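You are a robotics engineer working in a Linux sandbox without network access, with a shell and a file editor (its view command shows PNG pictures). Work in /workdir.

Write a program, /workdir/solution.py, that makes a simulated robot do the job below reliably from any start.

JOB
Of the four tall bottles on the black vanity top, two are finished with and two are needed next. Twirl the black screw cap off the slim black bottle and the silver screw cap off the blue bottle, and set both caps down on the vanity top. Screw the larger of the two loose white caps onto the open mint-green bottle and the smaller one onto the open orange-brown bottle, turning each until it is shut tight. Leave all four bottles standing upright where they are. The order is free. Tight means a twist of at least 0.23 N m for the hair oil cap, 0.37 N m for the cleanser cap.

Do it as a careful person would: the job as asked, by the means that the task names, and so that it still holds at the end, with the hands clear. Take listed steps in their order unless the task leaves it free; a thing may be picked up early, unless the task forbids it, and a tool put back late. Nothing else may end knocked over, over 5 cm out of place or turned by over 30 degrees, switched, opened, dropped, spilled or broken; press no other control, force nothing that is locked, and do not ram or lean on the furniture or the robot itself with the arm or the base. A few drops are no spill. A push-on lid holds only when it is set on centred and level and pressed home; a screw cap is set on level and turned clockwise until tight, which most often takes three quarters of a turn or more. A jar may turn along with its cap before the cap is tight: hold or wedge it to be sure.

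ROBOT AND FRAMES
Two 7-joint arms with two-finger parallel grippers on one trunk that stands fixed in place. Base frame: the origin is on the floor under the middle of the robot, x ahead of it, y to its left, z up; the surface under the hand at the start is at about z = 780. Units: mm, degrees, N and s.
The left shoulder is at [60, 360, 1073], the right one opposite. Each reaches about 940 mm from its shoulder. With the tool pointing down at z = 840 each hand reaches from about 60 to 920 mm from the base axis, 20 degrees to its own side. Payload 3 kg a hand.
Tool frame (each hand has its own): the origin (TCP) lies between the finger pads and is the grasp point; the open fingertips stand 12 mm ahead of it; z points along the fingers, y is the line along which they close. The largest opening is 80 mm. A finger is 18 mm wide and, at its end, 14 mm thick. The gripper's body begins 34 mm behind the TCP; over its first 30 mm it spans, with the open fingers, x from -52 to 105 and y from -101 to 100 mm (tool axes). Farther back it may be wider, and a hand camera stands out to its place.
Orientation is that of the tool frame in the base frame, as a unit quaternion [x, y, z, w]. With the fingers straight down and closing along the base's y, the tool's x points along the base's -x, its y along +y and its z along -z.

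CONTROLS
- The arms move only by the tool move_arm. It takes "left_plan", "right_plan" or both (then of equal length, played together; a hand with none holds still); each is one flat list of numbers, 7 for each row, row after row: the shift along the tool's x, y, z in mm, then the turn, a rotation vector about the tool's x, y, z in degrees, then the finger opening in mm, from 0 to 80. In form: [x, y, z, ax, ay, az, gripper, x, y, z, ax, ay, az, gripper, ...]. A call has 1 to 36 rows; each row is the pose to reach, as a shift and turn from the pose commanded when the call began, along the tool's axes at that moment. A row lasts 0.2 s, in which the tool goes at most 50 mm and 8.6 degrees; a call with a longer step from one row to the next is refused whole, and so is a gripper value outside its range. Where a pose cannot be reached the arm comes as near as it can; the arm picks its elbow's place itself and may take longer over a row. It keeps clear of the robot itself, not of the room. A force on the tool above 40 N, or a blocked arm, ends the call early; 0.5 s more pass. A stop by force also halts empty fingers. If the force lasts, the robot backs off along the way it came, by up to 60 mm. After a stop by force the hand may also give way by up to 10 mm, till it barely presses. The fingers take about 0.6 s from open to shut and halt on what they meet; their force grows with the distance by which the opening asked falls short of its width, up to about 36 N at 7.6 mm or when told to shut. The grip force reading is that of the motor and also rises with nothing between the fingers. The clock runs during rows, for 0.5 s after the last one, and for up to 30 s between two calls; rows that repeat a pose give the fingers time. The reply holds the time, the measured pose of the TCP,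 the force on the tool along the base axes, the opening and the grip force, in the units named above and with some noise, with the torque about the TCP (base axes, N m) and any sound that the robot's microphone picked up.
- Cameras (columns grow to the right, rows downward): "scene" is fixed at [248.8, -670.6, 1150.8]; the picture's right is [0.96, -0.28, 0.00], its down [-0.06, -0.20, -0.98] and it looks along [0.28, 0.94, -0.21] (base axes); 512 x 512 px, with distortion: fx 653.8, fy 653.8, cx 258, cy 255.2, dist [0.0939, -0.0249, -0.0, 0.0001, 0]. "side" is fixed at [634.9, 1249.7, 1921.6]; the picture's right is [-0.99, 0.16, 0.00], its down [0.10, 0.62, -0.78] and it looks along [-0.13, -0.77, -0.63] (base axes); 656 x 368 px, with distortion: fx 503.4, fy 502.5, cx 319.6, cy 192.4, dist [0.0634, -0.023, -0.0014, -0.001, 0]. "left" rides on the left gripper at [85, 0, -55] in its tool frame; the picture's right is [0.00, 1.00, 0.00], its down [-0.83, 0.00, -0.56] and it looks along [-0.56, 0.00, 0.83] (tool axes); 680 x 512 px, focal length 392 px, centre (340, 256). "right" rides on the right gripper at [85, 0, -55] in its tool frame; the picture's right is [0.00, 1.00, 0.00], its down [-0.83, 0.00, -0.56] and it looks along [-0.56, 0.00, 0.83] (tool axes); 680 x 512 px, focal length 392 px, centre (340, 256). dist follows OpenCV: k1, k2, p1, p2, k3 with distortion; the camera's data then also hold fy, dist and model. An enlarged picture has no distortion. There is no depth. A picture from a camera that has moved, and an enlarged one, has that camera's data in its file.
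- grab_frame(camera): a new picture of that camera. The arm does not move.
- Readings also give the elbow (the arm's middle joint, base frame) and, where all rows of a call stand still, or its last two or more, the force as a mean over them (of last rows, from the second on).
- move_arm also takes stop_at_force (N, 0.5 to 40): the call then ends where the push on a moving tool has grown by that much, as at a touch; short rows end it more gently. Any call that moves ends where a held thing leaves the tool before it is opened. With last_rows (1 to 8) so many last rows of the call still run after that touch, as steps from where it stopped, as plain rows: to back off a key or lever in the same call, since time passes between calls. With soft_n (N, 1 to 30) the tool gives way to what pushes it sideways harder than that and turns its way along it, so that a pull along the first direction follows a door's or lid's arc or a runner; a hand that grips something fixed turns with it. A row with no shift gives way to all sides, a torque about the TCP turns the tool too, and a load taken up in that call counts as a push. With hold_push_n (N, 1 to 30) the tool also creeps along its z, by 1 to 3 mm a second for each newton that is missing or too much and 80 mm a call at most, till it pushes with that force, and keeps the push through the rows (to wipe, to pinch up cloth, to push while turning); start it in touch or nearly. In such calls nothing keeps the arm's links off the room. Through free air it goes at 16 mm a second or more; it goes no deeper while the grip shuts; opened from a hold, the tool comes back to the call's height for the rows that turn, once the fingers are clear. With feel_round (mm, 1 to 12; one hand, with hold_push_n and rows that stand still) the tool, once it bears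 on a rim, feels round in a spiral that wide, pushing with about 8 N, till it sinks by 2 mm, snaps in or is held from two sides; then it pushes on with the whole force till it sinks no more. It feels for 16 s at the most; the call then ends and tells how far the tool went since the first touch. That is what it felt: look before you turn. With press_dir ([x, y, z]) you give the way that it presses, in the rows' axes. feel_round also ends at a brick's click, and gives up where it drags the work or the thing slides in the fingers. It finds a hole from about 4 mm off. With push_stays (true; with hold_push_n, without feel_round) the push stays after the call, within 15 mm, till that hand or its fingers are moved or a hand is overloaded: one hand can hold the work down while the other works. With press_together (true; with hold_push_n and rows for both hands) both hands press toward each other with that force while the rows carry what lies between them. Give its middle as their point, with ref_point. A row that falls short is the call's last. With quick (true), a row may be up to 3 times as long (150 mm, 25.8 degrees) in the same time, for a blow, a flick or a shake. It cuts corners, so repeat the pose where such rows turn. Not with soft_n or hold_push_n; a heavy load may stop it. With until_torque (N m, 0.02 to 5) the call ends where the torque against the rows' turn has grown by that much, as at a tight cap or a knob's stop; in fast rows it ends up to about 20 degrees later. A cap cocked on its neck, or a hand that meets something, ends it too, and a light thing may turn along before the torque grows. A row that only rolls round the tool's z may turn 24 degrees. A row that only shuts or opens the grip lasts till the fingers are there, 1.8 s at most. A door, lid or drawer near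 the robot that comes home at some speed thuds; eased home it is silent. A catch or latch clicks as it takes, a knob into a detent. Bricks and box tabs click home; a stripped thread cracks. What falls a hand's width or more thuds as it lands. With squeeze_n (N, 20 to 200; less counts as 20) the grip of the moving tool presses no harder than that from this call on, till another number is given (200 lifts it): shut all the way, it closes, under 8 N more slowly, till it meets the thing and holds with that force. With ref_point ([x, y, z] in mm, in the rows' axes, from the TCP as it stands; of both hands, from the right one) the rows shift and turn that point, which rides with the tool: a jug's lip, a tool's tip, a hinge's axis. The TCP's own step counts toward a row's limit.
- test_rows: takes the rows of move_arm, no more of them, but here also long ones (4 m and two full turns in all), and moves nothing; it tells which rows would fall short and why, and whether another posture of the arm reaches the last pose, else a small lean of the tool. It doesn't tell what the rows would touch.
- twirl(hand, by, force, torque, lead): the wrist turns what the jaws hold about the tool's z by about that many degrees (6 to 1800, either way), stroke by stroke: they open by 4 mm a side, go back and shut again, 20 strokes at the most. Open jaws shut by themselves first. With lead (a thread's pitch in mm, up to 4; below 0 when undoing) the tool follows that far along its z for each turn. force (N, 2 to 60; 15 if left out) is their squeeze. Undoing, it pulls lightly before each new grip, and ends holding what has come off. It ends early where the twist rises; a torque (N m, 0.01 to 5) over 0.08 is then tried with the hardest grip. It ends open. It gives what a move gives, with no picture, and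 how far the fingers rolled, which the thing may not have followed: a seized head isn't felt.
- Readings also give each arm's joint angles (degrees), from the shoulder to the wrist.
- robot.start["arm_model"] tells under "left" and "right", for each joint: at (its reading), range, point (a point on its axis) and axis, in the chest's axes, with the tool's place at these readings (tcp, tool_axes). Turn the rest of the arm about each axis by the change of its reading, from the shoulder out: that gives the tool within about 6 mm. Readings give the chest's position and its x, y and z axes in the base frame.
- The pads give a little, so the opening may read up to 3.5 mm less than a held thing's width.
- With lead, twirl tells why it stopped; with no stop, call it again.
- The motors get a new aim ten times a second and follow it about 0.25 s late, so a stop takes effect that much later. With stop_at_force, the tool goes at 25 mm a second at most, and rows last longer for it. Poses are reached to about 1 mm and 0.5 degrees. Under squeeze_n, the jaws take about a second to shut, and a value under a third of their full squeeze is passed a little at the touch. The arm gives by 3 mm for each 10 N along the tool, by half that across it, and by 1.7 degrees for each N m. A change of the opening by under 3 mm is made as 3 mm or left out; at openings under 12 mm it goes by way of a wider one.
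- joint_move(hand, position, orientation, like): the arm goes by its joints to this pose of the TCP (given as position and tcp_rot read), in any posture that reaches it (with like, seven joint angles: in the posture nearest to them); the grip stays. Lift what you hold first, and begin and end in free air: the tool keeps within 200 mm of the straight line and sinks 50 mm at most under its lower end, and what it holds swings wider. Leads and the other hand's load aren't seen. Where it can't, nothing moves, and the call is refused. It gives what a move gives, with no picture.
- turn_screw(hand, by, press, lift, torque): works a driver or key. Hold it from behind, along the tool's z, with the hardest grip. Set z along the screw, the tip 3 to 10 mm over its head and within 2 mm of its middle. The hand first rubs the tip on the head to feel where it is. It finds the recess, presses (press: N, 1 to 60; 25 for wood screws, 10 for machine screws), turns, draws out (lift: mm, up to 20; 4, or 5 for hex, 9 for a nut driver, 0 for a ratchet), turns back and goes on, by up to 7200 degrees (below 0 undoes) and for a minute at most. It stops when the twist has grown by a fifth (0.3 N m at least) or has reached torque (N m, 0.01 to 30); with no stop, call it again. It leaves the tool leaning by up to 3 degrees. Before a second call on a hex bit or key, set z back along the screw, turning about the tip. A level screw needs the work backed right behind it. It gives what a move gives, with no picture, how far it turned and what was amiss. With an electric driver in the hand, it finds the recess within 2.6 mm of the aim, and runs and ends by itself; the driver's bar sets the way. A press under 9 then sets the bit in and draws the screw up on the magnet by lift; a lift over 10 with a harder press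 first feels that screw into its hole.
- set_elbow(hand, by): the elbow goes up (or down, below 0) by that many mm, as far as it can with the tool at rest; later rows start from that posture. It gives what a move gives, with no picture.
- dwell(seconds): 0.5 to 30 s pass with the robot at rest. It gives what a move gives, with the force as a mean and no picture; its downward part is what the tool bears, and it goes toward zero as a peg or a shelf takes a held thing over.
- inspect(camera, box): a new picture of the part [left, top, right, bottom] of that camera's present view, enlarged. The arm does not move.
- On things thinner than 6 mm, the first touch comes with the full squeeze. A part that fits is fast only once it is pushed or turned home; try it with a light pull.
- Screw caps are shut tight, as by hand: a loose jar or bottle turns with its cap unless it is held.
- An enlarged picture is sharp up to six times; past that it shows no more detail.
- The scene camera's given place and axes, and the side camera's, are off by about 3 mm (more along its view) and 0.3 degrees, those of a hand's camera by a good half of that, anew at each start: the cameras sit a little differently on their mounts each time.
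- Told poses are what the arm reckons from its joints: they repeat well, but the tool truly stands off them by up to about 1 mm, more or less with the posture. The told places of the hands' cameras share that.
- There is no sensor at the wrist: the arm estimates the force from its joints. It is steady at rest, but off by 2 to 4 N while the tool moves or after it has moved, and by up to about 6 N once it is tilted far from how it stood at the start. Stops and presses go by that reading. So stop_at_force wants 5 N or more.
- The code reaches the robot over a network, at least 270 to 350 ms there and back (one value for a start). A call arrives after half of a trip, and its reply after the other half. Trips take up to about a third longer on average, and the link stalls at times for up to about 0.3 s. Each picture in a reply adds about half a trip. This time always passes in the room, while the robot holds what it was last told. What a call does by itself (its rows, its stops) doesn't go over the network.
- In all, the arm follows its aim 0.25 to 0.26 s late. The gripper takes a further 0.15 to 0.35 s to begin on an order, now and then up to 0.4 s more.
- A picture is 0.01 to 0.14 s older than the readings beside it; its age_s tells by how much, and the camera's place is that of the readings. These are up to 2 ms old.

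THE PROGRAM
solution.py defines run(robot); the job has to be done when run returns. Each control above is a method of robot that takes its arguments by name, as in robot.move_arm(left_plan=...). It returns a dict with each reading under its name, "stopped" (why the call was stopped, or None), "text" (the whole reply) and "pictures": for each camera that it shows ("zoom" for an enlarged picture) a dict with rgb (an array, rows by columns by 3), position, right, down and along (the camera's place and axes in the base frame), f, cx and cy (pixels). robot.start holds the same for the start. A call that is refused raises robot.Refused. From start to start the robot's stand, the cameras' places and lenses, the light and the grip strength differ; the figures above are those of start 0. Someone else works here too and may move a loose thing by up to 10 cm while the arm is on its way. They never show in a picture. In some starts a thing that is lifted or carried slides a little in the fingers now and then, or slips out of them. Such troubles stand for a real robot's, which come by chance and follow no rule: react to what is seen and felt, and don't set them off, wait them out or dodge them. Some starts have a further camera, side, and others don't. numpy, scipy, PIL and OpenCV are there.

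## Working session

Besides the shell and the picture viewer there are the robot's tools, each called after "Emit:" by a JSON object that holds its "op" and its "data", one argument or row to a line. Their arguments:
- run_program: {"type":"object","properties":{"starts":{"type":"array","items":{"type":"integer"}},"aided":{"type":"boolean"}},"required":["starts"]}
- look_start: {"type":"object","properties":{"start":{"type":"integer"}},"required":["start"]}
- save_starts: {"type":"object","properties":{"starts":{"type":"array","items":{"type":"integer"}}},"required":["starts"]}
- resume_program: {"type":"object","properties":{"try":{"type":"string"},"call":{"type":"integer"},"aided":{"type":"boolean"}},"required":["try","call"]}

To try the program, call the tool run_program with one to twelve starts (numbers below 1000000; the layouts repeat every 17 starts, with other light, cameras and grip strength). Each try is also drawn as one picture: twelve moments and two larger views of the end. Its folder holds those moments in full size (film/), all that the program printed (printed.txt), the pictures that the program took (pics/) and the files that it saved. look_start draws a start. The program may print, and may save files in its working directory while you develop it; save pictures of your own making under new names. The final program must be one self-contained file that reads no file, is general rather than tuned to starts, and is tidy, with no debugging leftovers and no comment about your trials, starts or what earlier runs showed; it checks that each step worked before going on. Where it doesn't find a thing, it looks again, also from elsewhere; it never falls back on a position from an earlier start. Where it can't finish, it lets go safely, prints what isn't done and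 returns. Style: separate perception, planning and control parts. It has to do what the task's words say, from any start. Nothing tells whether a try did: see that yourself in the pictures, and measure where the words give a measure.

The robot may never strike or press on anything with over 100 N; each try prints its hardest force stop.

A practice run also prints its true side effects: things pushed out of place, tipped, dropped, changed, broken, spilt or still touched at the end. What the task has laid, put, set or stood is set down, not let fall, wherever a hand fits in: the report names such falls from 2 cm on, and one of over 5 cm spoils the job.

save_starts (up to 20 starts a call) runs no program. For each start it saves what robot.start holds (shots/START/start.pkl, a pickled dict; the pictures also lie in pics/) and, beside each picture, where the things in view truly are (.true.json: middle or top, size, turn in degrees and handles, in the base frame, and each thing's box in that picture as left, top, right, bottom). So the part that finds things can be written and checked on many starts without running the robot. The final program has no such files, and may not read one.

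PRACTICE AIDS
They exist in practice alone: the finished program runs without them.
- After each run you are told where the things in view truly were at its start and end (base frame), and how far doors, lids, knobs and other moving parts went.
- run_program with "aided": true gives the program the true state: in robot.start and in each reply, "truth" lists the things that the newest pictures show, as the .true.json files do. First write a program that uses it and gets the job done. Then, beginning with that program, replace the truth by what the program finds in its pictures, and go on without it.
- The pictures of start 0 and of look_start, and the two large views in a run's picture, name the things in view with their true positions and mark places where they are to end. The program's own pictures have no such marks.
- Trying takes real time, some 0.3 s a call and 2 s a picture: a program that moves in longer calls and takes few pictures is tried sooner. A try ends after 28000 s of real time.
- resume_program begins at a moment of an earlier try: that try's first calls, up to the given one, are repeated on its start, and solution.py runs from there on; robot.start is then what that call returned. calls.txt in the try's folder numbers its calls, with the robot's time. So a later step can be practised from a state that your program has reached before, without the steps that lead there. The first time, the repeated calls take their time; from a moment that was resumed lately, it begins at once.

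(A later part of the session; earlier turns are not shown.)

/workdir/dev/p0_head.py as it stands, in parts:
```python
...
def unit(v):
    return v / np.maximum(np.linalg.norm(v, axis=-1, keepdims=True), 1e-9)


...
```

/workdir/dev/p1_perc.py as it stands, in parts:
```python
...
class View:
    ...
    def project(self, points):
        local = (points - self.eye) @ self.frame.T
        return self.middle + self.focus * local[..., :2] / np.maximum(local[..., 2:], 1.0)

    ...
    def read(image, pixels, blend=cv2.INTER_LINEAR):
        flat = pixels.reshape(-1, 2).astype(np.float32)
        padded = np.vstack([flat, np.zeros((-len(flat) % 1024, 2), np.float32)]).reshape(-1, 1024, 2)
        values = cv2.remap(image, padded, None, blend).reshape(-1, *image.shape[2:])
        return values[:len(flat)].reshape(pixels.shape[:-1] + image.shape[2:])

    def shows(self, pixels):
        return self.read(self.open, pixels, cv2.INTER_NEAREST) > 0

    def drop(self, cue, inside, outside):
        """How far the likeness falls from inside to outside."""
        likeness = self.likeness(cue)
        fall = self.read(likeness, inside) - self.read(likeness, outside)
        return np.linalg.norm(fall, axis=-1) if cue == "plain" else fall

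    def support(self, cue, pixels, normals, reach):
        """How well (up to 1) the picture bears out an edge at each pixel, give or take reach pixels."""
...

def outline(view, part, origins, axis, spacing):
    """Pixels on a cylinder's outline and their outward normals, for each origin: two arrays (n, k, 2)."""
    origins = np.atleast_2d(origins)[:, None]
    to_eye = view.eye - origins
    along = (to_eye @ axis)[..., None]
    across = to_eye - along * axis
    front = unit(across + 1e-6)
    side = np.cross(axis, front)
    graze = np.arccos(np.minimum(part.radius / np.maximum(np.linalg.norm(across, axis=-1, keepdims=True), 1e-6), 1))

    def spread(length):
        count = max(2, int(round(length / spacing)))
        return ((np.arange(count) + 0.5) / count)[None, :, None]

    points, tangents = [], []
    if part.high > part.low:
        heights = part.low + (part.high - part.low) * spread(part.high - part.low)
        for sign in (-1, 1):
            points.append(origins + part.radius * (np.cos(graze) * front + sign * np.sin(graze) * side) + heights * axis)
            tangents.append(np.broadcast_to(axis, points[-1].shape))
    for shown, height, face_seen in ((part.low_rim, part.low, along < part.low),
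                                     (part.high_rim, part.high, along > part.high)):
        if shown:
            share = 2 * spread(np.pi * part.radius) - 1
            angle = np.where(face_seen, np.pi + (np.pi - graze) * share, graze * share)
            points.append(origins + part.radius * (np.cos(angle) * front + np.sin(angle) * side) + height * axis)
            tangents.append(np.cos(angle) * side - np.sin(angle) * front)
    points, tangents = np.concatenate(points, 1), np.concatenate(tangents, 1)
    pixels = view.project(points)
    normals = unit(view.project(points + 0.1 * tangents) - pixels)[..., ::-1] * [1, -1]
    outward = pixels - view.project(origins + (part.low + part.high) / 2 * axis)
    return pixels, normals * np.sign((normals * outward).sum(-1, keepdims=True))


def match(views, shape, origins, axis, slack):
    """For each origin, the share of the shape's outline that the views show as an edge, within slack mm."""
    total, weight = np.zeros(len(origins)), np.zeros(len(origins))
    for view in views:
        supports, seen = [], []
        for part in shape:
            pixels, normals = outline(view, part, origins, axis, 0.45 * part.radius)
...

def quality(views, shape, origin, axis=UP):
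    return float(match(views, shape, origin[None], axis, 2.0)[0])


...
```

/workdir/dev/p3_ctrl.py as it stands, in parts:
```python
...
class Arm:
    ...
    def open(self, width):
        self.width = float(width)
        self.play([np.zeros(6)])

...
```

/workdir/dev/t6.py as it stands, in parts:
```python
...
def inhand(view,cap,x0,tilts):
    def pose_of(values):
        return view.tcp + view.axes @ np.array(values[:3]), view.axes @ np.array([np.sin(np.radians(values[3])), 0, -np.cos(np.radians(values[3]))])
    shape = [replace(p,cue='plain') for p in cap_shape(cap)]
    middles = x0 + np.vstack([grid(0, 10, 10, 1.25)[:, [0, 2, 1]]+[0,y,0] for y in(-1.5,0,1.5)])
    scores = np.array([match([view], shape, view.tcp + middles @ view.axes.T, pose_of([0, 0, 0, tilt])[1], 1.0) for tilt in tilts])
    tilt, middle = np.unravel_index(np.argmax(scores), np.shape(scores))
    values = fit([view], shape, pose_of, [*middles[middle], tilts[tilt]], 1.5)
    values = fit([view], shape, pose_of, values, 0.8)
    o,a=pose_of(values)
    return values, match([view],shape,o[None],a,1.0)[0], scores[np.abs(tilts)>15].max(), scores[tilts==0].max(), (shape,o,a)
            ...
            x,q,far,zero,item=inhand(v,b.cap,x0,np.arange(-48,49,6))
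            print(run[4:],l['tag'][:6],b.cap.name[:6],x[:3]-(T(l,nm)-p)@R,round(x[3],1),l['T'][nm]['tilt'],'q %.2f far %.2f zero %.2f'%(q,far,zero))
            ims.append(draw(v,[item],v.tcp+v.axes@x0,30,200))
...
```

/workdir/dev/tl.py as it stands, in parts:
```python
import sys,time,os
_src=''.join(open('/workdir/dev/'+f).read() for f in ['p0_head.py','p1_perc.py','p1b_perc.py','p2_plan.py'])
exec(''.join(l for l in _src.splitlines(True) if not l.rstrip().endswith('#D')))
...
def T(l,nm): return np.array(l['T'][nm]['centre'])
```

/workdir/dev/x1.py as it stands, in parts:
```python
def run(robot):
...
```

View /workdir/v/a.png

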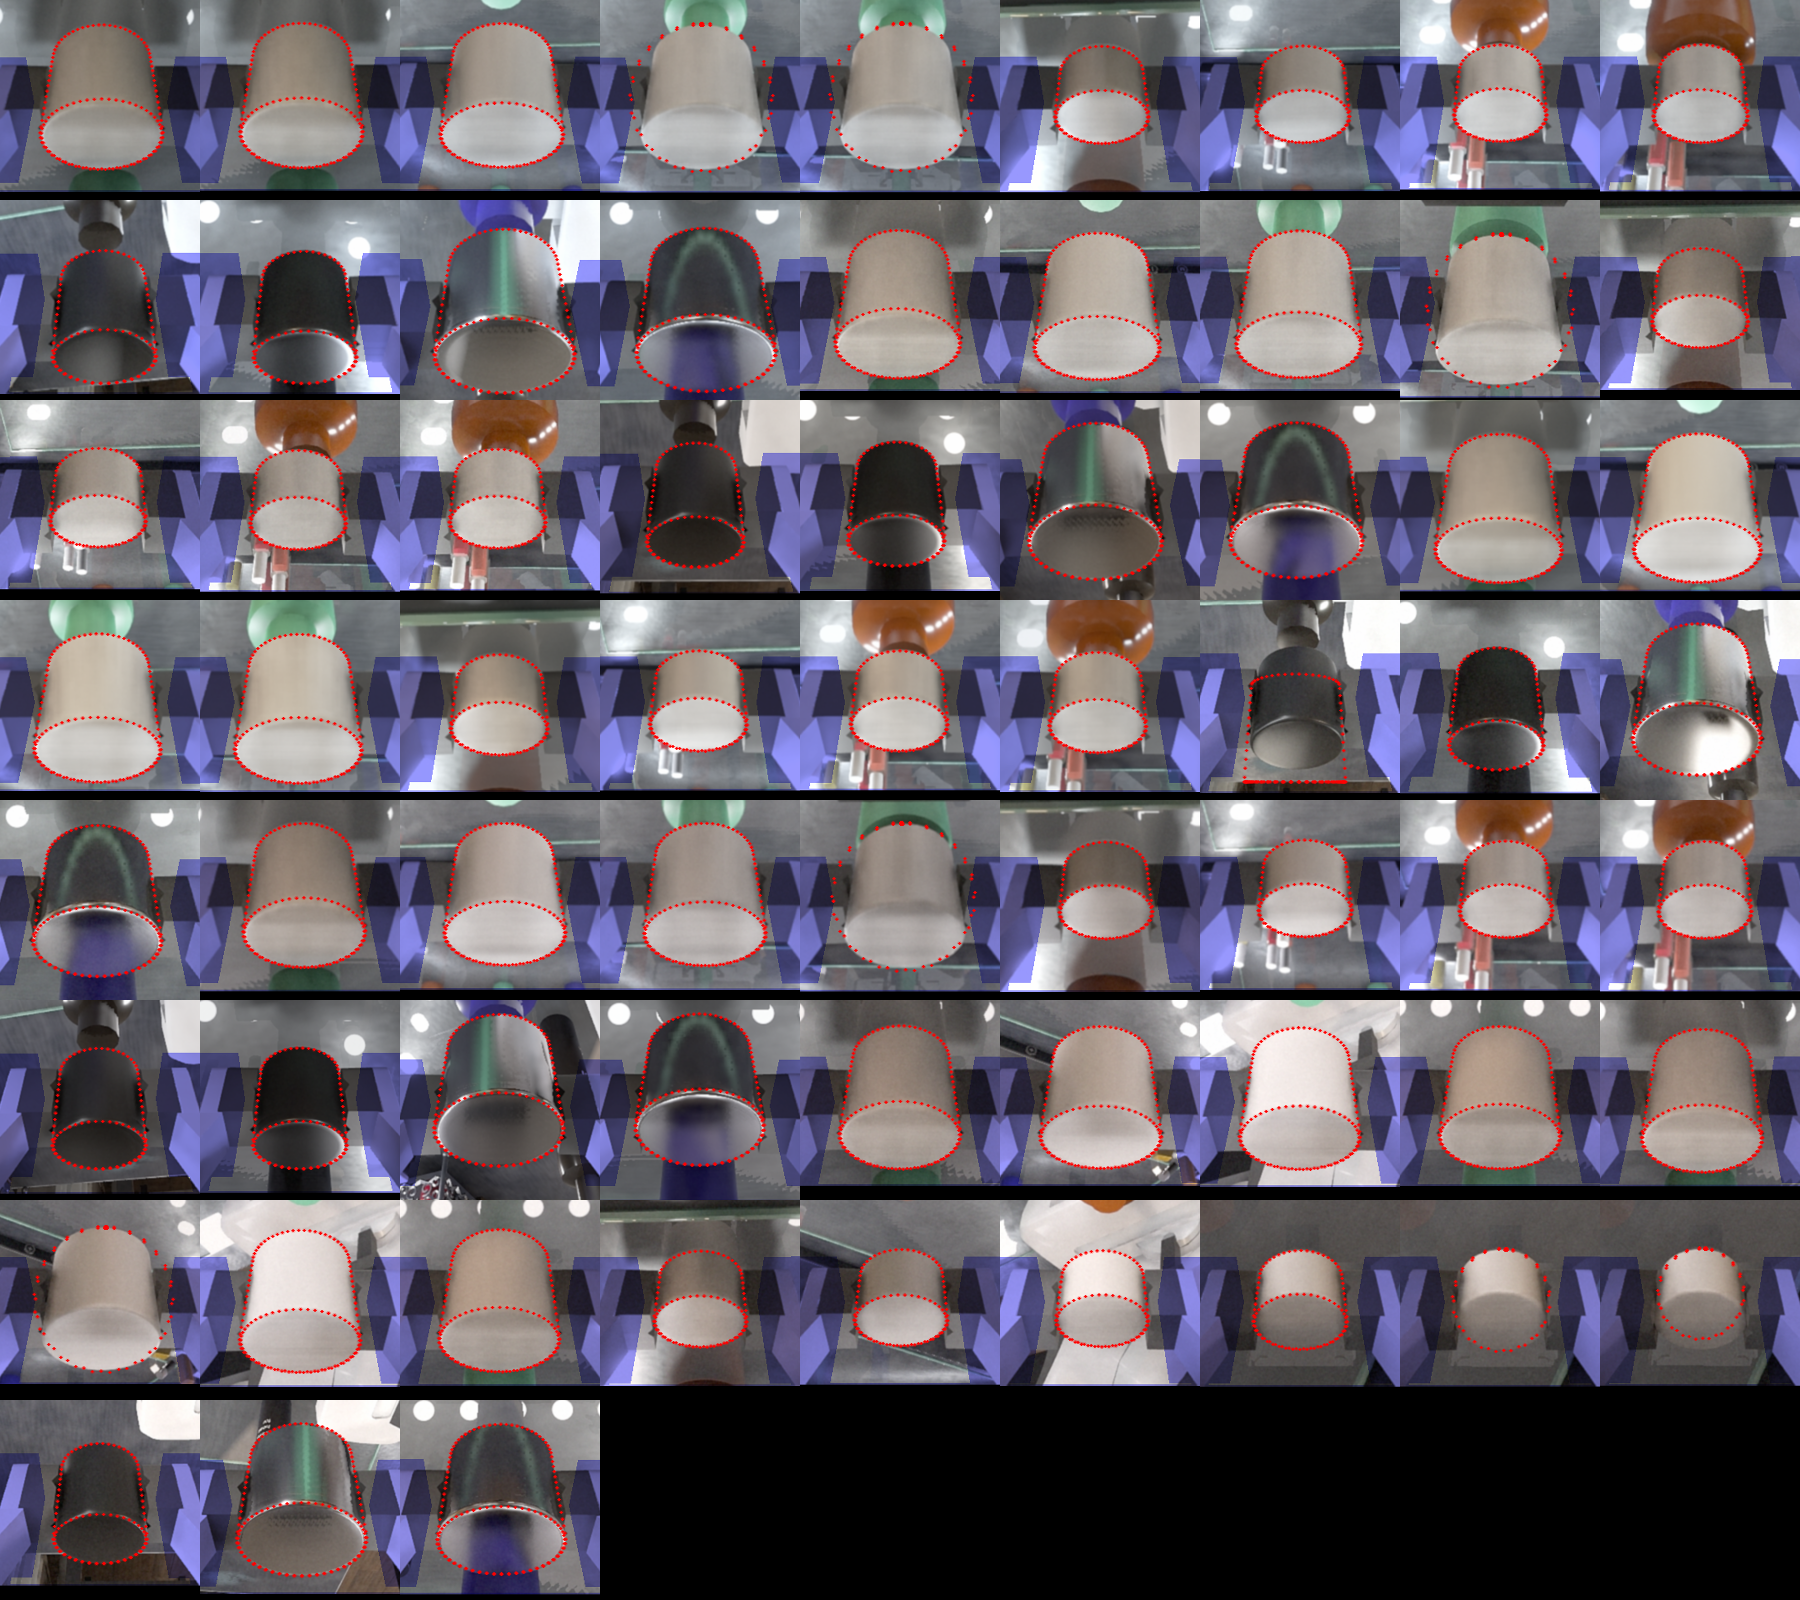

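```bash
cd /workdir/dev; python3 - <<'E'
s=open('p1_perc.py').read()
a=s.index('def outline('); b=s.index('def quality(')
s=s[:a]+'''def outline(view, part, origins, axis, spacing):
    """Pixels on a cylinder's outline for each origin, their outward normals, and the length each stands for."""
    origins = np.atleast_2d(origins)[:, None]
    to_eye = view.eye - origins
    along = (to_eye @ axis)[..., None]
    across = to_eye - along * axis
    front = unit(across + 1e-6)
    side = np.cross(axis, front)
    graze = np.arccos(np.minimum(part.radius / np.maximum(np.linalg.norm(across, axis=-1, keepdims=True), 1e-6), 1))

    def spread(length):
        count = max(2, int(round(length / spacing)))
        return ((np.arange(count) + 0.5) / count)[None, :, None]

    points, strides = [], []
    if part.high > part.low:
        heights = part.low + (part.high - part.low) * spread(part.high - part.low)
        for sign in (-1, 1):
            points.append(origins + part.radius * (np.cos(graze) * front + sign * np.sin(graze) * side) + heights * axis)
            strides.append(np.broadcast_to(axis * (part.high - part.low) / heights.size, points[-1].shape))
    for shown, height, face_seen in ((part.low_rim, part.low, along < part.low),
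                                     (part.high_rim, part.high, along >= part.high)):
        if shown:
            share = 2 * spread(np.pi * part.radius) - 1
            half_arc = np.where(face_seen, np.pi - graze, graze)
            angle = np.pi * face_seen + half_arc * share
            points.append(origins + part.radius * (np.cos(angle) * front + np.sin(angle) * side) + height * axis)
            strides.append((np.cos(angle) * side - np.sin(angle) * front) * part.radius * 2 * half_arc / share.size)
    points, strides = np.concatenate(points, 1), np.concatenate(strides, 1)
    pixels = view.project(points)
    tangents = (view.project(points + 0.01 * strides) - pixels) / 0.01
    normals = unit(tangents)[..., ::-1] * [1, -1]
    outward = pixels - view.project(origins + (part.low + part.high) / 2 * axis)
    return pixels, normals * np.sign((normals * outward).sum(-1, keepdims=True)), np.linalg.norm(tangents, axis=-1)


def match(views, shape, origins, axis, slack):
    """For each origin, the share of the shape's outline that the views show as an edge, within slack mm."""
    total, weight = np.zeros(len(origins)), np.zeros(len(origins))
    for view in views:
        whole, seen, borne_out = 1e-6, 1e-6, 0.0
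        for part in shape:
            pixels, normals, lengths = outline(view, part, origins, axis, 0.45 * part.radius)
            scale = view.scale(origins + (part.low + part.high) / 2 * axis)
            reach = np.maximum(slack * scale, 2)[:, None, None]
            lengths = np.minimum(lengths, part.radius * scale[:, None])
            shown = lengths * (view.shows(pixels - reach * normals) & view.shows(pixels + reach * normals))
            whole += lengths.sum(1)
            seen += shown.sum(1)
            borne_out += (shown * view.support(part.cue, pixels, normals, reach)).sum(1)
        trust = np.clip((seen / whole - 0.3) / 0.5, 0, 1)
        total += trust * borne_out / seen
        weight += trust
    return total / np.maximum(weight, 0.6)


def edge_offsets(view, part, pixels, normals, reach):
    """Where the nearest clear edge lies along each normal (pixels), and how clear it is (0 to 1)."""
    steps = np.arange(-reach, reach + 0.01, 0.5)
    line = pixels[:, None] + steps[None, :, None] * normals[:, None]
    inside, outside = line - 1.5 * normals[:, None], line + 1.5 * normals[:, None]
    fall = view.drop(part.cue, inside, outside)
    best = np.argmax(np.sqrt(np.maximum(fall, 0)) * np.exp(-0.5 * (steps / reach) ** 2), 1)
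    contrast = np.linalg.norm(view.read(view.rgb, inside) - view.read(view.rgb, outside), axis=-1)
    contrast *= np.abs(steps - steps[best, None]) <= 2.5
    mass = np.maximum(contrast - 0.6 * contrast.max(1, keepdims=True), 0)
    return (mass @ steps) / np.maximum(mass.sum(1), 1e-6), np.clip(fall.max(1) / 0.6, 0, 1)


def fit(views, shape, pose_of, values, slack, doubt=5.0, swell_doubt=1.0):
    """Adjust the values until the shape at pose_of(values) = (origin, axis) lies on the views' edges.

    The doubt is how far each value may well be off at first, the swell's how many pixels the shape's size may.
    """
    first = np.append(values, 0.0)
    values = first.copy()
    stiffness = np.diag(4 / np.append(np.broadcast_to(doubt, len(first) - 1), swell_doubt) ** 2)
    pairs = [(view, part) for view in views for part in shape]

    def trace(trial):
        origin, axis = pose_of(trial[:-1])
        outlines = [outline(view, part, origin, axis, 0.1 * part.radius) for view, part in pairs]
        return [((pixels + trial[-1] * normals)[0], normals[0], lengths[0]) for pixels, normals, lengths in outlines]

    for width in slack * np.array([1, 1, 0.6, 0.4, 0.25, 0.25]):
        moved = [trace(values + 0.05 * step) for step in np.eye(len(values))]
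        origin, axis = pose_of(values[:-1])
        normal_matrix, pull = stiffness.copy(), stiffness @ (first - values)
        for index, (pixels, normals, lengths) in enumerate(trace(values)):
            view, part = pairs[index]
            seen = view.shows(pixels - 3 * normals) & view.shows(pixels + 3 * normals)
            if seen.sum() < 8:
                continue
            reach = np.ceil(max(2.5, width * view.scale(origin + part.high * axis)))
            offset, clear = edge_offsets(view, part, pixels[seen], normals[seen], reach)
            slopes = np.stack([((m[index][0] - pixels) * normals).sum(1)[seen] / 0.05 for m in moved])
            weighted = slopes * clear * np.minimum(lengths[seen] / 3, 1) / (1 + (offset / (0.4 * reach)) ** 2)
            normal_matrix += weighted @ slopes.T
            pull += weighted @ offset
        values += np.linalg.solve(normal_matrix, pull)
    return values[:-1]


'''+s[b:]
open('p1_perc.py','w').write(s)
s=open('t6.py').read()
s=s.replace("tilts[tilt]], 1.5)","tilts[tilt]], 1.5, 5, 0.01)").replace("values, 0.8)","values, 0.8, 5, 0.01)")
s=s.replace("""print(run[4:],l['tag'][:6],b.cap.name[:6],x[:3]-(T(l,nm)-p)@R,round(x[3],1),l['T'][nm]['tilt'],'q %.2f far %.2f zero %.2f'%(q,far,zero))""","""print(run[9:],b.cap.name[:3],(x[:3]-(T(l,nm)-p)@R).round(1),round(x[3],1),'%.2f %.2f %.2f'%(q,far,zero))""")
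open('t6.py','w').write(s)
E
python3 t6.py | paste - - - -
```

```text
1 lar [0.1 0.7 2.5] 1.3 0.84 0.65 0.81	1 lar [-0.3  0.6  2.7] 1.1 0.83 0.65 0.80	1 lar [0.2 0.1 2.4] -1.4 0.82 0.67 0.81	1 lar [10.   0.6 -1.6] 43.1 0.52 0.78 0.77
1 lar [-0.5  0.8  2.4] -0.6 0.74 0.72 0.75	1 sma [0.1 0.6 1.6] -1.0 0.80 0.64 0.82	1 sma [-0.2  0.5  2.2] -1.3 0.77 0.58 0.75	1 sma [0.2 0.6 2.6] -0.9 0.83 0.72 0.85
1 sma [0.8 0.1 1.9] -1.1 0.85 0.76 0.87	1 bla [ 2.1  1.  -5. ] 0.1 0.69 0.58 0.68	1 bla [ 2.5  1.1 -5.1] -0.5 0.79 0.68 0.79	1 sil [ 1.5  0.6 -4.9] 0.3 0.75 0.63 0.78
1 sil [ 2.3  1.1 -3.9] 1.0 0.80 0.67 0.82	2 lar [-0.3 -0.3 -0.7] 1.2 0.76 0.70 0.72	2 lar [-0.  -0.1 -1.7] -1.5 0.84 0.65 0.81	2 lar [-0.1  0.1 -0.7] -0.5 0.79 0.62 0.77
2 lar [ 8.3 -0.7 -5.2] 54.3 0.61 0.77 0.75	2 sma [ 1.2  0.2 -1.6] -1.5 0.71 0.56 0.72	2 sma [ 0.9 -0.1 -2. ] -2.0 0.75 0.59 0.73	2 sma [ 1.1 -0.8 -1.3] -1.6 0.77 0.59 0.79
2 sma [ 1.  -0.5 -1.4] -1.7 0.77 0.62 0.76	2 bla [ 0.2 -1.1 -0.6] -0.9 0.78 0.71 0.77	2 bla [ 1.7 -0.8 -0.7] -1.1 0.80 0.64 0.79	2 sil [ 0.7 -1.9 -0.5] 0.4 0.75 0.66 0.76
2 sil [ 0.5 -0.3 -0.4] -0.8 0.84 0.62 0.84	3 lar [-0.2 -1.3 -1.2] -1.0 0.83 0.76 0.81	3 lar [-0.2 -1.2 -1.7] -0.9 0.87 0.76 0.81	3 lar [ 8.9 -1.3 -5.2] 51.1 0.54 0.81 0.74
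3 lar [-0.6 -1.5 -0.9] -0.5 0.79 0.75 0.78	3 sma [ 0.8 -1.3 -2. ] -1.2 0.82 0.69 0.83	3 sma [ 1.1 -1.1 -1.4] -1.1 0.74 0.63 0.72	3 sma [ 0.7 -1.2 -2. ] -1.1 0.79 0.70 0.81
3 sma [ 0.6 -0.8 -1.6] -1.1 0.81 0.64 0.80	3 bla [-1.3 -0.7  0.2] -0.6 0.74 0.70 0.72	3 bla [-1.3 -1.5  0.4] -1.3 0.76 0.63 0.74	3 sil [-1.8 -1.5  1.6] 0.2 0.80 0.65 0.81
3 sil [-2.7 -1.4  0.7] -0.9 0.85 0.66 0.82	4 lar [-0.1  0.3  2.9] 1.0 0.82 0.62 0.77	4 lar [-0.6  0.9  3.2] -1.5 0.81 0.66 0.81	4 lar [-0.1  0.2  3.1] -1.5 0.79 0.64 0.77
4 lar [0.  1.3 3.4] 0.1 0.77 0.64 0.77	4 sma [0.6 1.3 2.4] -1.2 0.84 0.67 0.85	4 sma [0.2 0.9 2.7] -1.5 0.63 0.64 0.69	4 sma [0.2 0.9 1.9] -1.3 0.83 0.65 0.85
4 sma [0.3 0.7 2.5] -1.1 0.83 0.63 0.84	4 bla [-2.4 -1.   1.5] -1.6 0.77 0.67 0.76	4 bla [-2.7 -1.1  0.9] -2.1 0.82 0.74 0.81	4 sil [-2.2 -0.3  1. ] -0.4 0.79 0.62 0.79
4 sil [-2.8 -1.2  1.9] -1.6 0.86 0.63 0.87	5 lar [-1.6  0.1  1.9] 0.7 0.81 0.64 0.79	5 lar [-1.5 -0.4  1.5] -1.6 0.79 0.67 0.78	5 lar [-2.6  0.4  2.1] -0.7 0.74 0.57 0.73
5 lar [-2.1 -0.6  1.7] -0.6 0.74 0.61 0.74	5 lar [-2.2 -0.3  1.9] 1.1 0.76 0.57 0.72	5 lar [-1.7 -0.3  1.9] -1.0 0.74 0.60 0.73	5 lar [-2.1 -0.2  1.4] -0.7 0.73 0.58 0.72
5 lar [-2.3 -0.3  2.2] -0.3 0.74 0.60 0.72	5 sma [-0.7  0.3  1.1] -1.2 0.75 0.57 0.75	5 sma [-0.6 -0.1  1.4] -1.5 0.74 0.66 0.74	5 sma [-2.2  1.   1.9] -0.2 0.60 0.53 0.59
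5 sma [-1.5  0.4  1.5] 1.6 0.67 0.63 0.66	5 sma [1.1 1.  0.9] 50.9 0.66 0.66 0.62	5 sma [0.7 1.5 1.6] 52.0 0.59 0.65 0.60	5 bla [-1.7 -0.6  1. ] -0.6 0.72 0.61 0.73
5 sil [-2.1 -0.9  1.8] 0.8 0.76 0.57 0.75	5 sil [-3.4 -0.2  2.5] -1.6 0.82 0.71 0.80		
```

```bash
cd /workdir/dev && wc -l p*.py && cat build.py && cat p0_head.py p1_perc.py
```

```text
   79 p0_head.py
  209 p1_old.py
  280 p1_perc.py
  137 p1b_perc.py
  140 p2_plan.py
  134 p3_ctrl.py
  389 p4_job.py
   34 pD.py
   14 prof.py
 1416 total
import sys,re
src=''.join(open('/workdir/dev/'+f).read() for f in ['p0_head.py','p1_perc.py','p1b_perc.py','p2_plan.py','p3_ctrl.py','p4_job.py'])
if 'final' in sys.argv: src=''.join(l for l in src.splitlines(True) if not l.rstrip().endswith('#D'))
else: src+='\n\n'+open('/workdir/dev/pD.py').read()+''.join('\n'+open('/workdir/dev/'+f).read() for f in sys.argv[1:] if f.endswith('.py'))
compile(src,'solution.py','exec')
open('/workdir/solution.py','w').write(src); print(len(src.splitlines()),'lines')
"""Uncap two bottles on a vanity top and screw the loose white caps onto two others.

One hand holds a bottle from the front while the other works on its cap from above.
The parts are: things, perception, planning, control, and the job itself.
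Units are mm, degrees, N and N m; places are in the robot's base frame.
"""
from dataclasses import dataclass

import cv2
import numpy as np
from scipy.spatial.transform import Rotation

UP = np.array([0.0, 0.0, 1.0])
HANDS = ("left", "right")


class Setback(Exception):
    """A step did not work out, so the job has to look again."""


# ------------------------------------------------------------------ things

TOP_Z = 785.0  # the glass plate that covers the vanity top
WORK_MIDDLE, WORK_HALF = (590.0, 0.0), (240.0, 460.0)  # the part of the top that both arms reach
CHAMFER = 1.0  # of the caps' tops and the bottles' shoulders
ROOM_BEHIND = 175.0  # farther behind the row of bottles stand the mirror and other things


@dataclass(frozen=True)
class Cap:
    name: str
    colour: str
    radius: float
    height: float


@dataclass(frozen=True)
class Bottle:
    """Heights are above the foot; cap_rim is that of the cap's lower rim when it is shut."""
    name: str
    colour: str
    radius: float
    shoulder: float
    neck_radius: float
    neck_foot: float
    height: float
    cap: Cap
    cap_rim: float
    twist: float = 0.0  # the least twist that counts as tight


BLACK = Bottle("black bottle", "black", 15.5, 131, 7.8, 134, 152, Cap("black cap", "black", 12.9, 25), 135)
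BLUE = Bottle("blue bottle", "blue", 18.5, 112, 10.5, 114, 132, Cap("silver cap", "silver", 17.5, 30), 114)
GREEN = Bottle("green bottle", "green", 17.7, 137, 10.0, 138, 156, Cap("large white cap", "white", 16.5, 28), 138, 0.37)
ORANGE = Bottle("orange bottle", "orange", 20.0, 126, 8.1, 130, 142, Cap("small white cap", "white", 13.3, 16.2), 131, 0.23)
TO_CLOSE = (GREEN, ORANGE)
TO_OPEN = (BLACK, BLUE)
BOTTLES = TO_OPEN + TO_CLOSE


def unit(v):
    return v / np.maximum(np.linalg.norm(v, axis=-1, keepdims=True), 1e-9)


def at_height(place, z):
    return np.array([place[0], place[1], z], float)


def heading(yaw):
    """The level unit vector (or vectors) at this angle from the base's x."""
    yaw = np.radians(yaw)
    return np.stack([np.cos(yaw), np.sin(yaw), np.zeros_like(yaw)], -1)


def gap(a, b):
    """The level distance between two places."""
    return float(np.hypot(a[0] - b[0], a[1] - b[1]))


# -------------------------------------------------------------- perception

SEEN = 0.5  # a thing counts as seen when this share of its outline shows
HELD_MARGIN = 7.0  # a held thing hides this much of each pad
SURE = 0.6  # from this share on it is not sought elsewhere


@dataclass(frozen=True)
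class Part:
    """A cylinder of a thing, from low to high along the thing's axis; a disc where the two are equal.

    The cue tells its edge from the ground: a colour, or "plain" for an edge that may be light or dark.
    """
    cue: str
    radius: float
    low: float
    high: float
    low_rim: bool = True
    high_rim: bool = True


def cap_shape(cap, middle=0.0):
    """A cap with its middle at this height, its closed face toward the axis' end."""
    low, high = middle - cap.height / 2, middle + cap.height / 2 - CHAMFER
    return [Part("plain", cap.radius, low, high),
            Part("white" if cap.colour == "white" else "plain", cap.radius - CHAMFER / 3, high, high)]


def head_shape(bottle, capped):
    """The cap on a bottle, or its bare neck, about the bottle's foot."""
    if capped:
        return cap_shape(bottle.cap, bottle.cap_rim + bottle.cap.height / 2)
    return [Part("plain", bottle.neck_radius, bottle.neck_foot + 2, bottle.height, low_rim=False),
            Part("plain", bottle.neck_radius, bottle.height, bottle.height)]


def top_shape(bottle, capped):
    """What is seen of a held bottle from above."""
    if capped:
        return head_shape(bottle, capped)
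    return [Part("plain", bottle.radius, bottle.shoulder - 35, bottle.shoulder - 10, low_rim=False, high_rim=False),
            Part("plain", bottle.radius - CHAMFER, bottle.shoulder, bottle.shoulder, low_rim=False),
            Part("plain", bottle.neck_radius, bottle.height, bottle.height)]


def body_shape(bottle):
    return [Part(bottle.colour, bottle.radius, 1, bottle.shoulder - 3, high_rim=False)]


def bottle_shape(bottle, capped):
    """A bottle about its foot."""
    return body_shape(bottle) + head_shape(bottle, capped)[:1]


class View:
    """A hand camera's picture, with what the hand's own fingers hide left out."""

    def __init__(self, picture, tcp, axes, opening, mount):
        self.rgb = cv2.GaussianBlur(np.asarray(picture["rgb"], np.float32), (0, 0), 0.8)
        self.told_eye = np.asarray(picture["position"], float)
        self.told_frame = np.array([picture["right"], picture["down"], picture["along"]], float)
        self.focus = float(picture["f"])
        self.middle = np.array([picture["cx"], picture["cy"]]) - 0.5
        self.tcp, self.axes = tcp, axes
        self.remount(mount)
        self.maps = {}
        self.open = np.zeros(self.rgb.shape[:2], np.uint8)
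        self.open[2:-2, 2:-2] = 1
        inner = opening / 2 + (HELD_MARGIN if opening < 40 else 0)
        for side in (-1, 1):
            tip = [(x, side * (inner + y), z) for x in (-11, 11) for y in (-1, 15) for z in (-12, 13)]
            stem = [(x, side * (inner + y), z) for x in (-12, 12) for y, z in ((5, -8), (16, -8), (5, -45), (30, -45))]
            for corners in (tip, stem):
                self.hide(tcp + np.array(corners) @ axes.T)

    def remount(self, mount):
        """Correct the camera's told pose by a shift and a turn (six values, tool axes)."""
        self.mount = np.array(mount, float)
        self.eye = self.told_eye + self.axes @ self.mount[:3]
        self.frame = Rotation.from_rotvec(self.axes @ self.mount[3:], degrees=True).apply(self.told_frame)

    def hide(self, corners):
        """Leave out the convex body with these corners."""
        pixels = np.clip(self.project(corners), -5000, 5000)
        cv2.fillConvexPoly(self.open, cv2.convexHull(np.round(pixels).astype(np.int32)), 0)

    def hide_upright(self, foot, radius, height):
        ring = foot + radius * heading(np.arange(0, 360, 30))
        self.hide(np.vstack([ring, ring + height * UP]))

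    def project(self, points):
        local = (points - self.eye) @ self.frame.T
        return self.middle + self.focus * local[..., :2] / np.maximum(local[..., 2:], 1.0)

    def scale(self, points):
        """Pixels to the mm at these points."""
        return self.focus / np.maximum((points - self.eye) @ self.frame[2], 30)

    def likeness(self, cue):
        """A map that falls by 1 or more across the edge of a thing with this cue; the plain one is in colour."""
        if cue not in self.maps:
            red, green, blue = cv2.split(self.rgb)
            if cue == "green":
                value = np.clip((green - np.maximum(red, blue)) / (green + 20), 0, 0.22) / 0.11
            elif cue == "blue":
                value = np.clip((blue - np.maximum(red, green)) / (blue + 20), 0, 0.5) / 0.22
            elif cue == "orange":
                value = np.clip((red - np.maximum(green, blue)) / (red + 20), 0.1, 0.55) / 0.2
            elif cue == "white":
                value = np.log(self.rgb.min(2) + 15) / 0.3
            elif cue == "black":
                value = -np.log(self.rgb.max(2) + 10) / 0.3
            else:
                value = np.log(self.rgb + 15) / 0.35
            self.maps[cue] = value.astype(np.float32)
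        return self.maps[cue]

    def grain(self, blur):
        """Two maps of how clearly the edges round each pixel run one way: cosine and sine of twice their angle."""
        if blur not in self.maps:
            bright = self.likeness("plain")
            dx, dy = (cv2.Sobel(bright, cv2.CV_32F, *order, scale=0.125) for order in ((1, 0), (0, 1)))
            xx, yy, xy = (cv2.GaussianBlur(a.sum(2), (0, 0), blur) for a in (dx * dx, dy * dy, dx * dy))
            total = xx + yy + np.median(xx + yy) + 0.004
            self.maps[blur] = (xx - yy) / total, 2 * xy / total
        return self.maps[blur]

    @staticmethod
    def read(image, pixels, blend=cv2.INTER_LINEAR):
        flat = pixels.reshape(-1, 2).astype(np.float32)
        padded = np.vstack([flat, np.zeros((-len(flat) % 1024, 2), np.float32)]).reshape(-1, 1024, 2)
        values = cv2.remap(image, padded, None, blend).reshape(-1, *image.shape[2:])
        return values[:len(flat)].reshape(pixels.shape[:-1] + image.shape[2:])

    def shows(self, pixels):
        return self.read(self.open, pixels, cv2.INTER_NEAREST) > 0

    def drop(self, cue, inside, outside):
        """How far the likeness falls from inside to outside."""
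        likeness = self.likeness(cue)
        fall = self.read(likeness, inside) - self.read(likeness, outside)
        return np.linalg.norm(fall, axis=-1) if cue == "plain" else fall

    def support(self, cue, pixels, normals, reach):
        """How well (up to 1) the picture bears out an edge at each pixel, give or take reach pixels."""
        if cue != "plain":
            return np.clip(self.drop(cue, pixels - reach * normals, pixels + reach * normals), -0.5, 1)
        cosine, sine = self.grain(int(np.clip(round(0.5 * np.median(reach)), 1, 4)))
        x, y = normals[..., 0], normals[..., 1]
        return self.read(cosine, pixels) * (x * x - y * y) + self.read(sine, pixels) * 2 * x * y


def outline(view, part, origins, axis, spacing):
    """Pixels on a cylinder's outline for each origin, their outward normals, and the length each stands for."""
    origins = np.atleast_2d(origins)[:, None]
    to_eye = view.eye - origins
    along = (to_eye @ axis)[..., None]
    across = to_eye - along * axis
    front = unit(across + 1e-6)
    side = np.cross(axis, front)
    graze = np.arccos(np.minimum(part.radius / np.maximum(np.linalg.norm(across, axis=-1, keepdims=True), 1e-6), 1))

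    def spread(length):
        count = max(2, int(round(length / spacing)))
        return ((np.arange(count) + 0.5) / count)[None, :, None]

    points, strides = [], []
    if part.high > part.low:
        heights = part.low + (part.high - part.low) * spread(part.high - part.low)
        for sign in (-1, 1):
            points.append(origins + part.radius * (np.cos(graze) * front + sign * np.sin(graze) * side) + heights * axis)
            strides.append(np.broadcast_to(axis * (part.high - part.low) / heights.size, points[-1].shape))
    for shown, height, face_seen in ((part.low_rim, part.low, along < part.low),
                                     (part.high_rim, part.high, along >= part.high)):
        if shown:
            share = 2 * spread(np.pi * part.radius) - 1
            half_arc = np.where(face_seen, np.pi - graze, graze)
            angle = np.pi * face_seen + half_arc * share
            points.append(origins + part.radius * (np.cos(angle) * front + np.sin(angle) * side) + height * axis)
            strides.append((np.cos(angle) * side - np.sin(angle) * front) * part.radius * 2 * half_arc / share.size)
    points, strides = np.concatenate(points, 1), np.concatenate(strides, 1)
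    pixels = view.project(points)
    tangents = (view.project(points + 0.01 * strides) - pixels) / 0.01
    normals = unit(tangents)[..., ::-1] * [1, -1]
    outward = pixels - view.project(origins + (part.low + part.high) / 2 * axis)
    return pixels, normals * np.sign((normals * outward).sum(-1, keepdims=True)), np.linalg.norm(tangents, axis=-1)


def match(views, shape, origins, axis, slack):
    """For each origin, the share of the shape's outline that the views show as an edge, within slack mm."""
    total, weight = np.zeros(len(origins)), np.zeros(len(origins))
    for view in views:
        whole, seen, borne_out = 1e-6, 1e-6, 0.0
        for part in shape:
            pixels, normals, lengths = outline(view, part, origins, axis, 0.45 * part.radius)
            scale = view.scale(origins + (part.low + part.high) / 2 * axis)
            reach = np.maximum(slack * scale, 2)[:, None, None]
            lengths = np.minimum(lengths, part.radius * scale[:, None])
            shown = lengths * (view.shows(pixels - reach * normals) & view.shows(pixels + reach * normals))
            whole += lengths.sum(1)
            seen += shown.sum(1)
            borne_out += (shown * view.support(part.cue, pixels, normals, reach)).sum(1)
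        trust = np.clip((seen / whole - 0.3) / 0.5, 0, 1)
        total += trust * borne_out / seen
        weight += trust
    return total / np.maximum(weight, 0.6)


def edge_offsets(view, part, pixels, normals, reach):
    """Where the nearest clear edge lies along each normal (pixels), and how clear it is (0 to 1)."""
    steps = np.arange(-reach, reach + 0.01, 0.5)
    line = pixels[:, None] + steps[None, :, None] * normals[:, None]
    inside, outside = line - 1.5 * normals[:, None], line + 1.5 * normals[:, None]
    fall = view.drop(part.cue, inside, outside)
    best = np.argmax(np.sqrt(np.maximum(fall, 0)) * np.exp(-0.5 * (steps / reach) ** 2), 1)
    contrast = np.linalg.norm(view.read(view.rgb, inside) - view.read(view.rgb, outside), axis=-1)
    contrast *= np.abs(steps - steps[best, None]) <= 2.5
    mass = np.maximum(contrast - 0.6 * contrast.max(1, keepdims=True), 0)
    return (mass @ steps) / np.maximum(mass.sum(1), 1e-6), np.clip(fall.max(1) / 0.6, 0, 1)


def fit(views, shape, pose_of, values, slack, doubt=5.0, swell_doubt=1.0):
    """Adjust the values until the shape at pose_of(values) = (origin, axis) lies on the views' edges.

    The doubt is how far each value may well be off at first, the swell's how many pixels the shape's size may.
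    """
    first = np.append(values, 0.0)
    values = first.copy()
    stiffness = np.diag(4 / np.append(np.broadcast_to(doubt, len(first) - 1), swell_doubt) ** 2)
    pairs = [(view, part) for view in views for part in shape]

    def trace(trial):
        origin, axis = pose_of(trial[:-1])
        outlines = [outline(view, part, origin, axis, 0.1 * part.radius) for view, part in pairs]
        return [((pixels + trial[-1] * normals)[0], normals[0], lengths[0]) for pixels, normals, lengths in outlines]

    for width in slack * np.array([1, 1, 0.6, 0.4, 0.25, 0.25]):
        moved = [trace(values + 0.05 * step) for step in np.eye(len(values))]
        origin, axis = pose_of(values[:-1])
        normal_matrix, pull = stiffness.copy(), stiffness @ (first - values)
        for index, (pixels, normals, lengths) in enumerate(trace(values)):
            view, part = pairs[index]
            seen = view.shows(pixels - 3 * normals) & view.shows(pixels + 3 * normals)
            if seen.sum() < 8:
                continue
            reach = np.ceil(max(2.5, width * view.scale(origin + part.high * axis)))
            offset, clear = edge_offsets(view, part, pixels[seen], normals[seen], reach)
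            slopes = np.stack([((m[index][0] - pixels) * normals).sum(1)[seen] / 0.05 for m in moved])
            weighted = slopes * clear * np.minimum(lengths[seen] / 3, 1) / (1 + (offset / (0.4 * reach)) ** 2)
            normal_matrix += weighted @ slopes.T
            pull += weighted @ offset
        values += np.linalg.solve(normal_matrix, pull)
    return values[:-1]


def quality(views, shape, origin, axis=UP):
    return float(match(views, shape, origin[None], axis, 2.0)[0])


def grid(middle, half_x, half_y, step):
    xs, ys = np.meshgrid(np.arange(-half_x, half_x + 0.1, step), np.arange(-half_y, half_y + 0.1, step))
    return np.stack([xs.ravel(), ys.ravel(), np.zeros(xs.size)], 1) + middle


def search(views, shape, origins, axis=UP):
    """The best place for the shape at or near one of these origins: (origin, quality)."""
    scores = np.concatenate([match(views, shape, chunk, axis, 3.5)
                             for chunk in np.array_split(origins, len(origins) // 3000 + 1)])
    found = []
    for _ in range(5):
        peak = origins[np.argmax(scores)]
        scores[np.linalg.norm(origins - peak, axis=1) < 7] = -1
        close = grid(peak, 4, 4, 1.0)
        fine = match(views, shape, close, axis, 1.5)
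        found.append((fine.max(), close[np.argmax(fine)]))
    best = max(found, key=lambda item: item[0])[1]
    origin = at_height(fit(views, shape, lambda v: (at_height(v, best[2]), axis), best[:2], 2.0), best[2])
    return origin, quality(views, shape, origin, axis)
```

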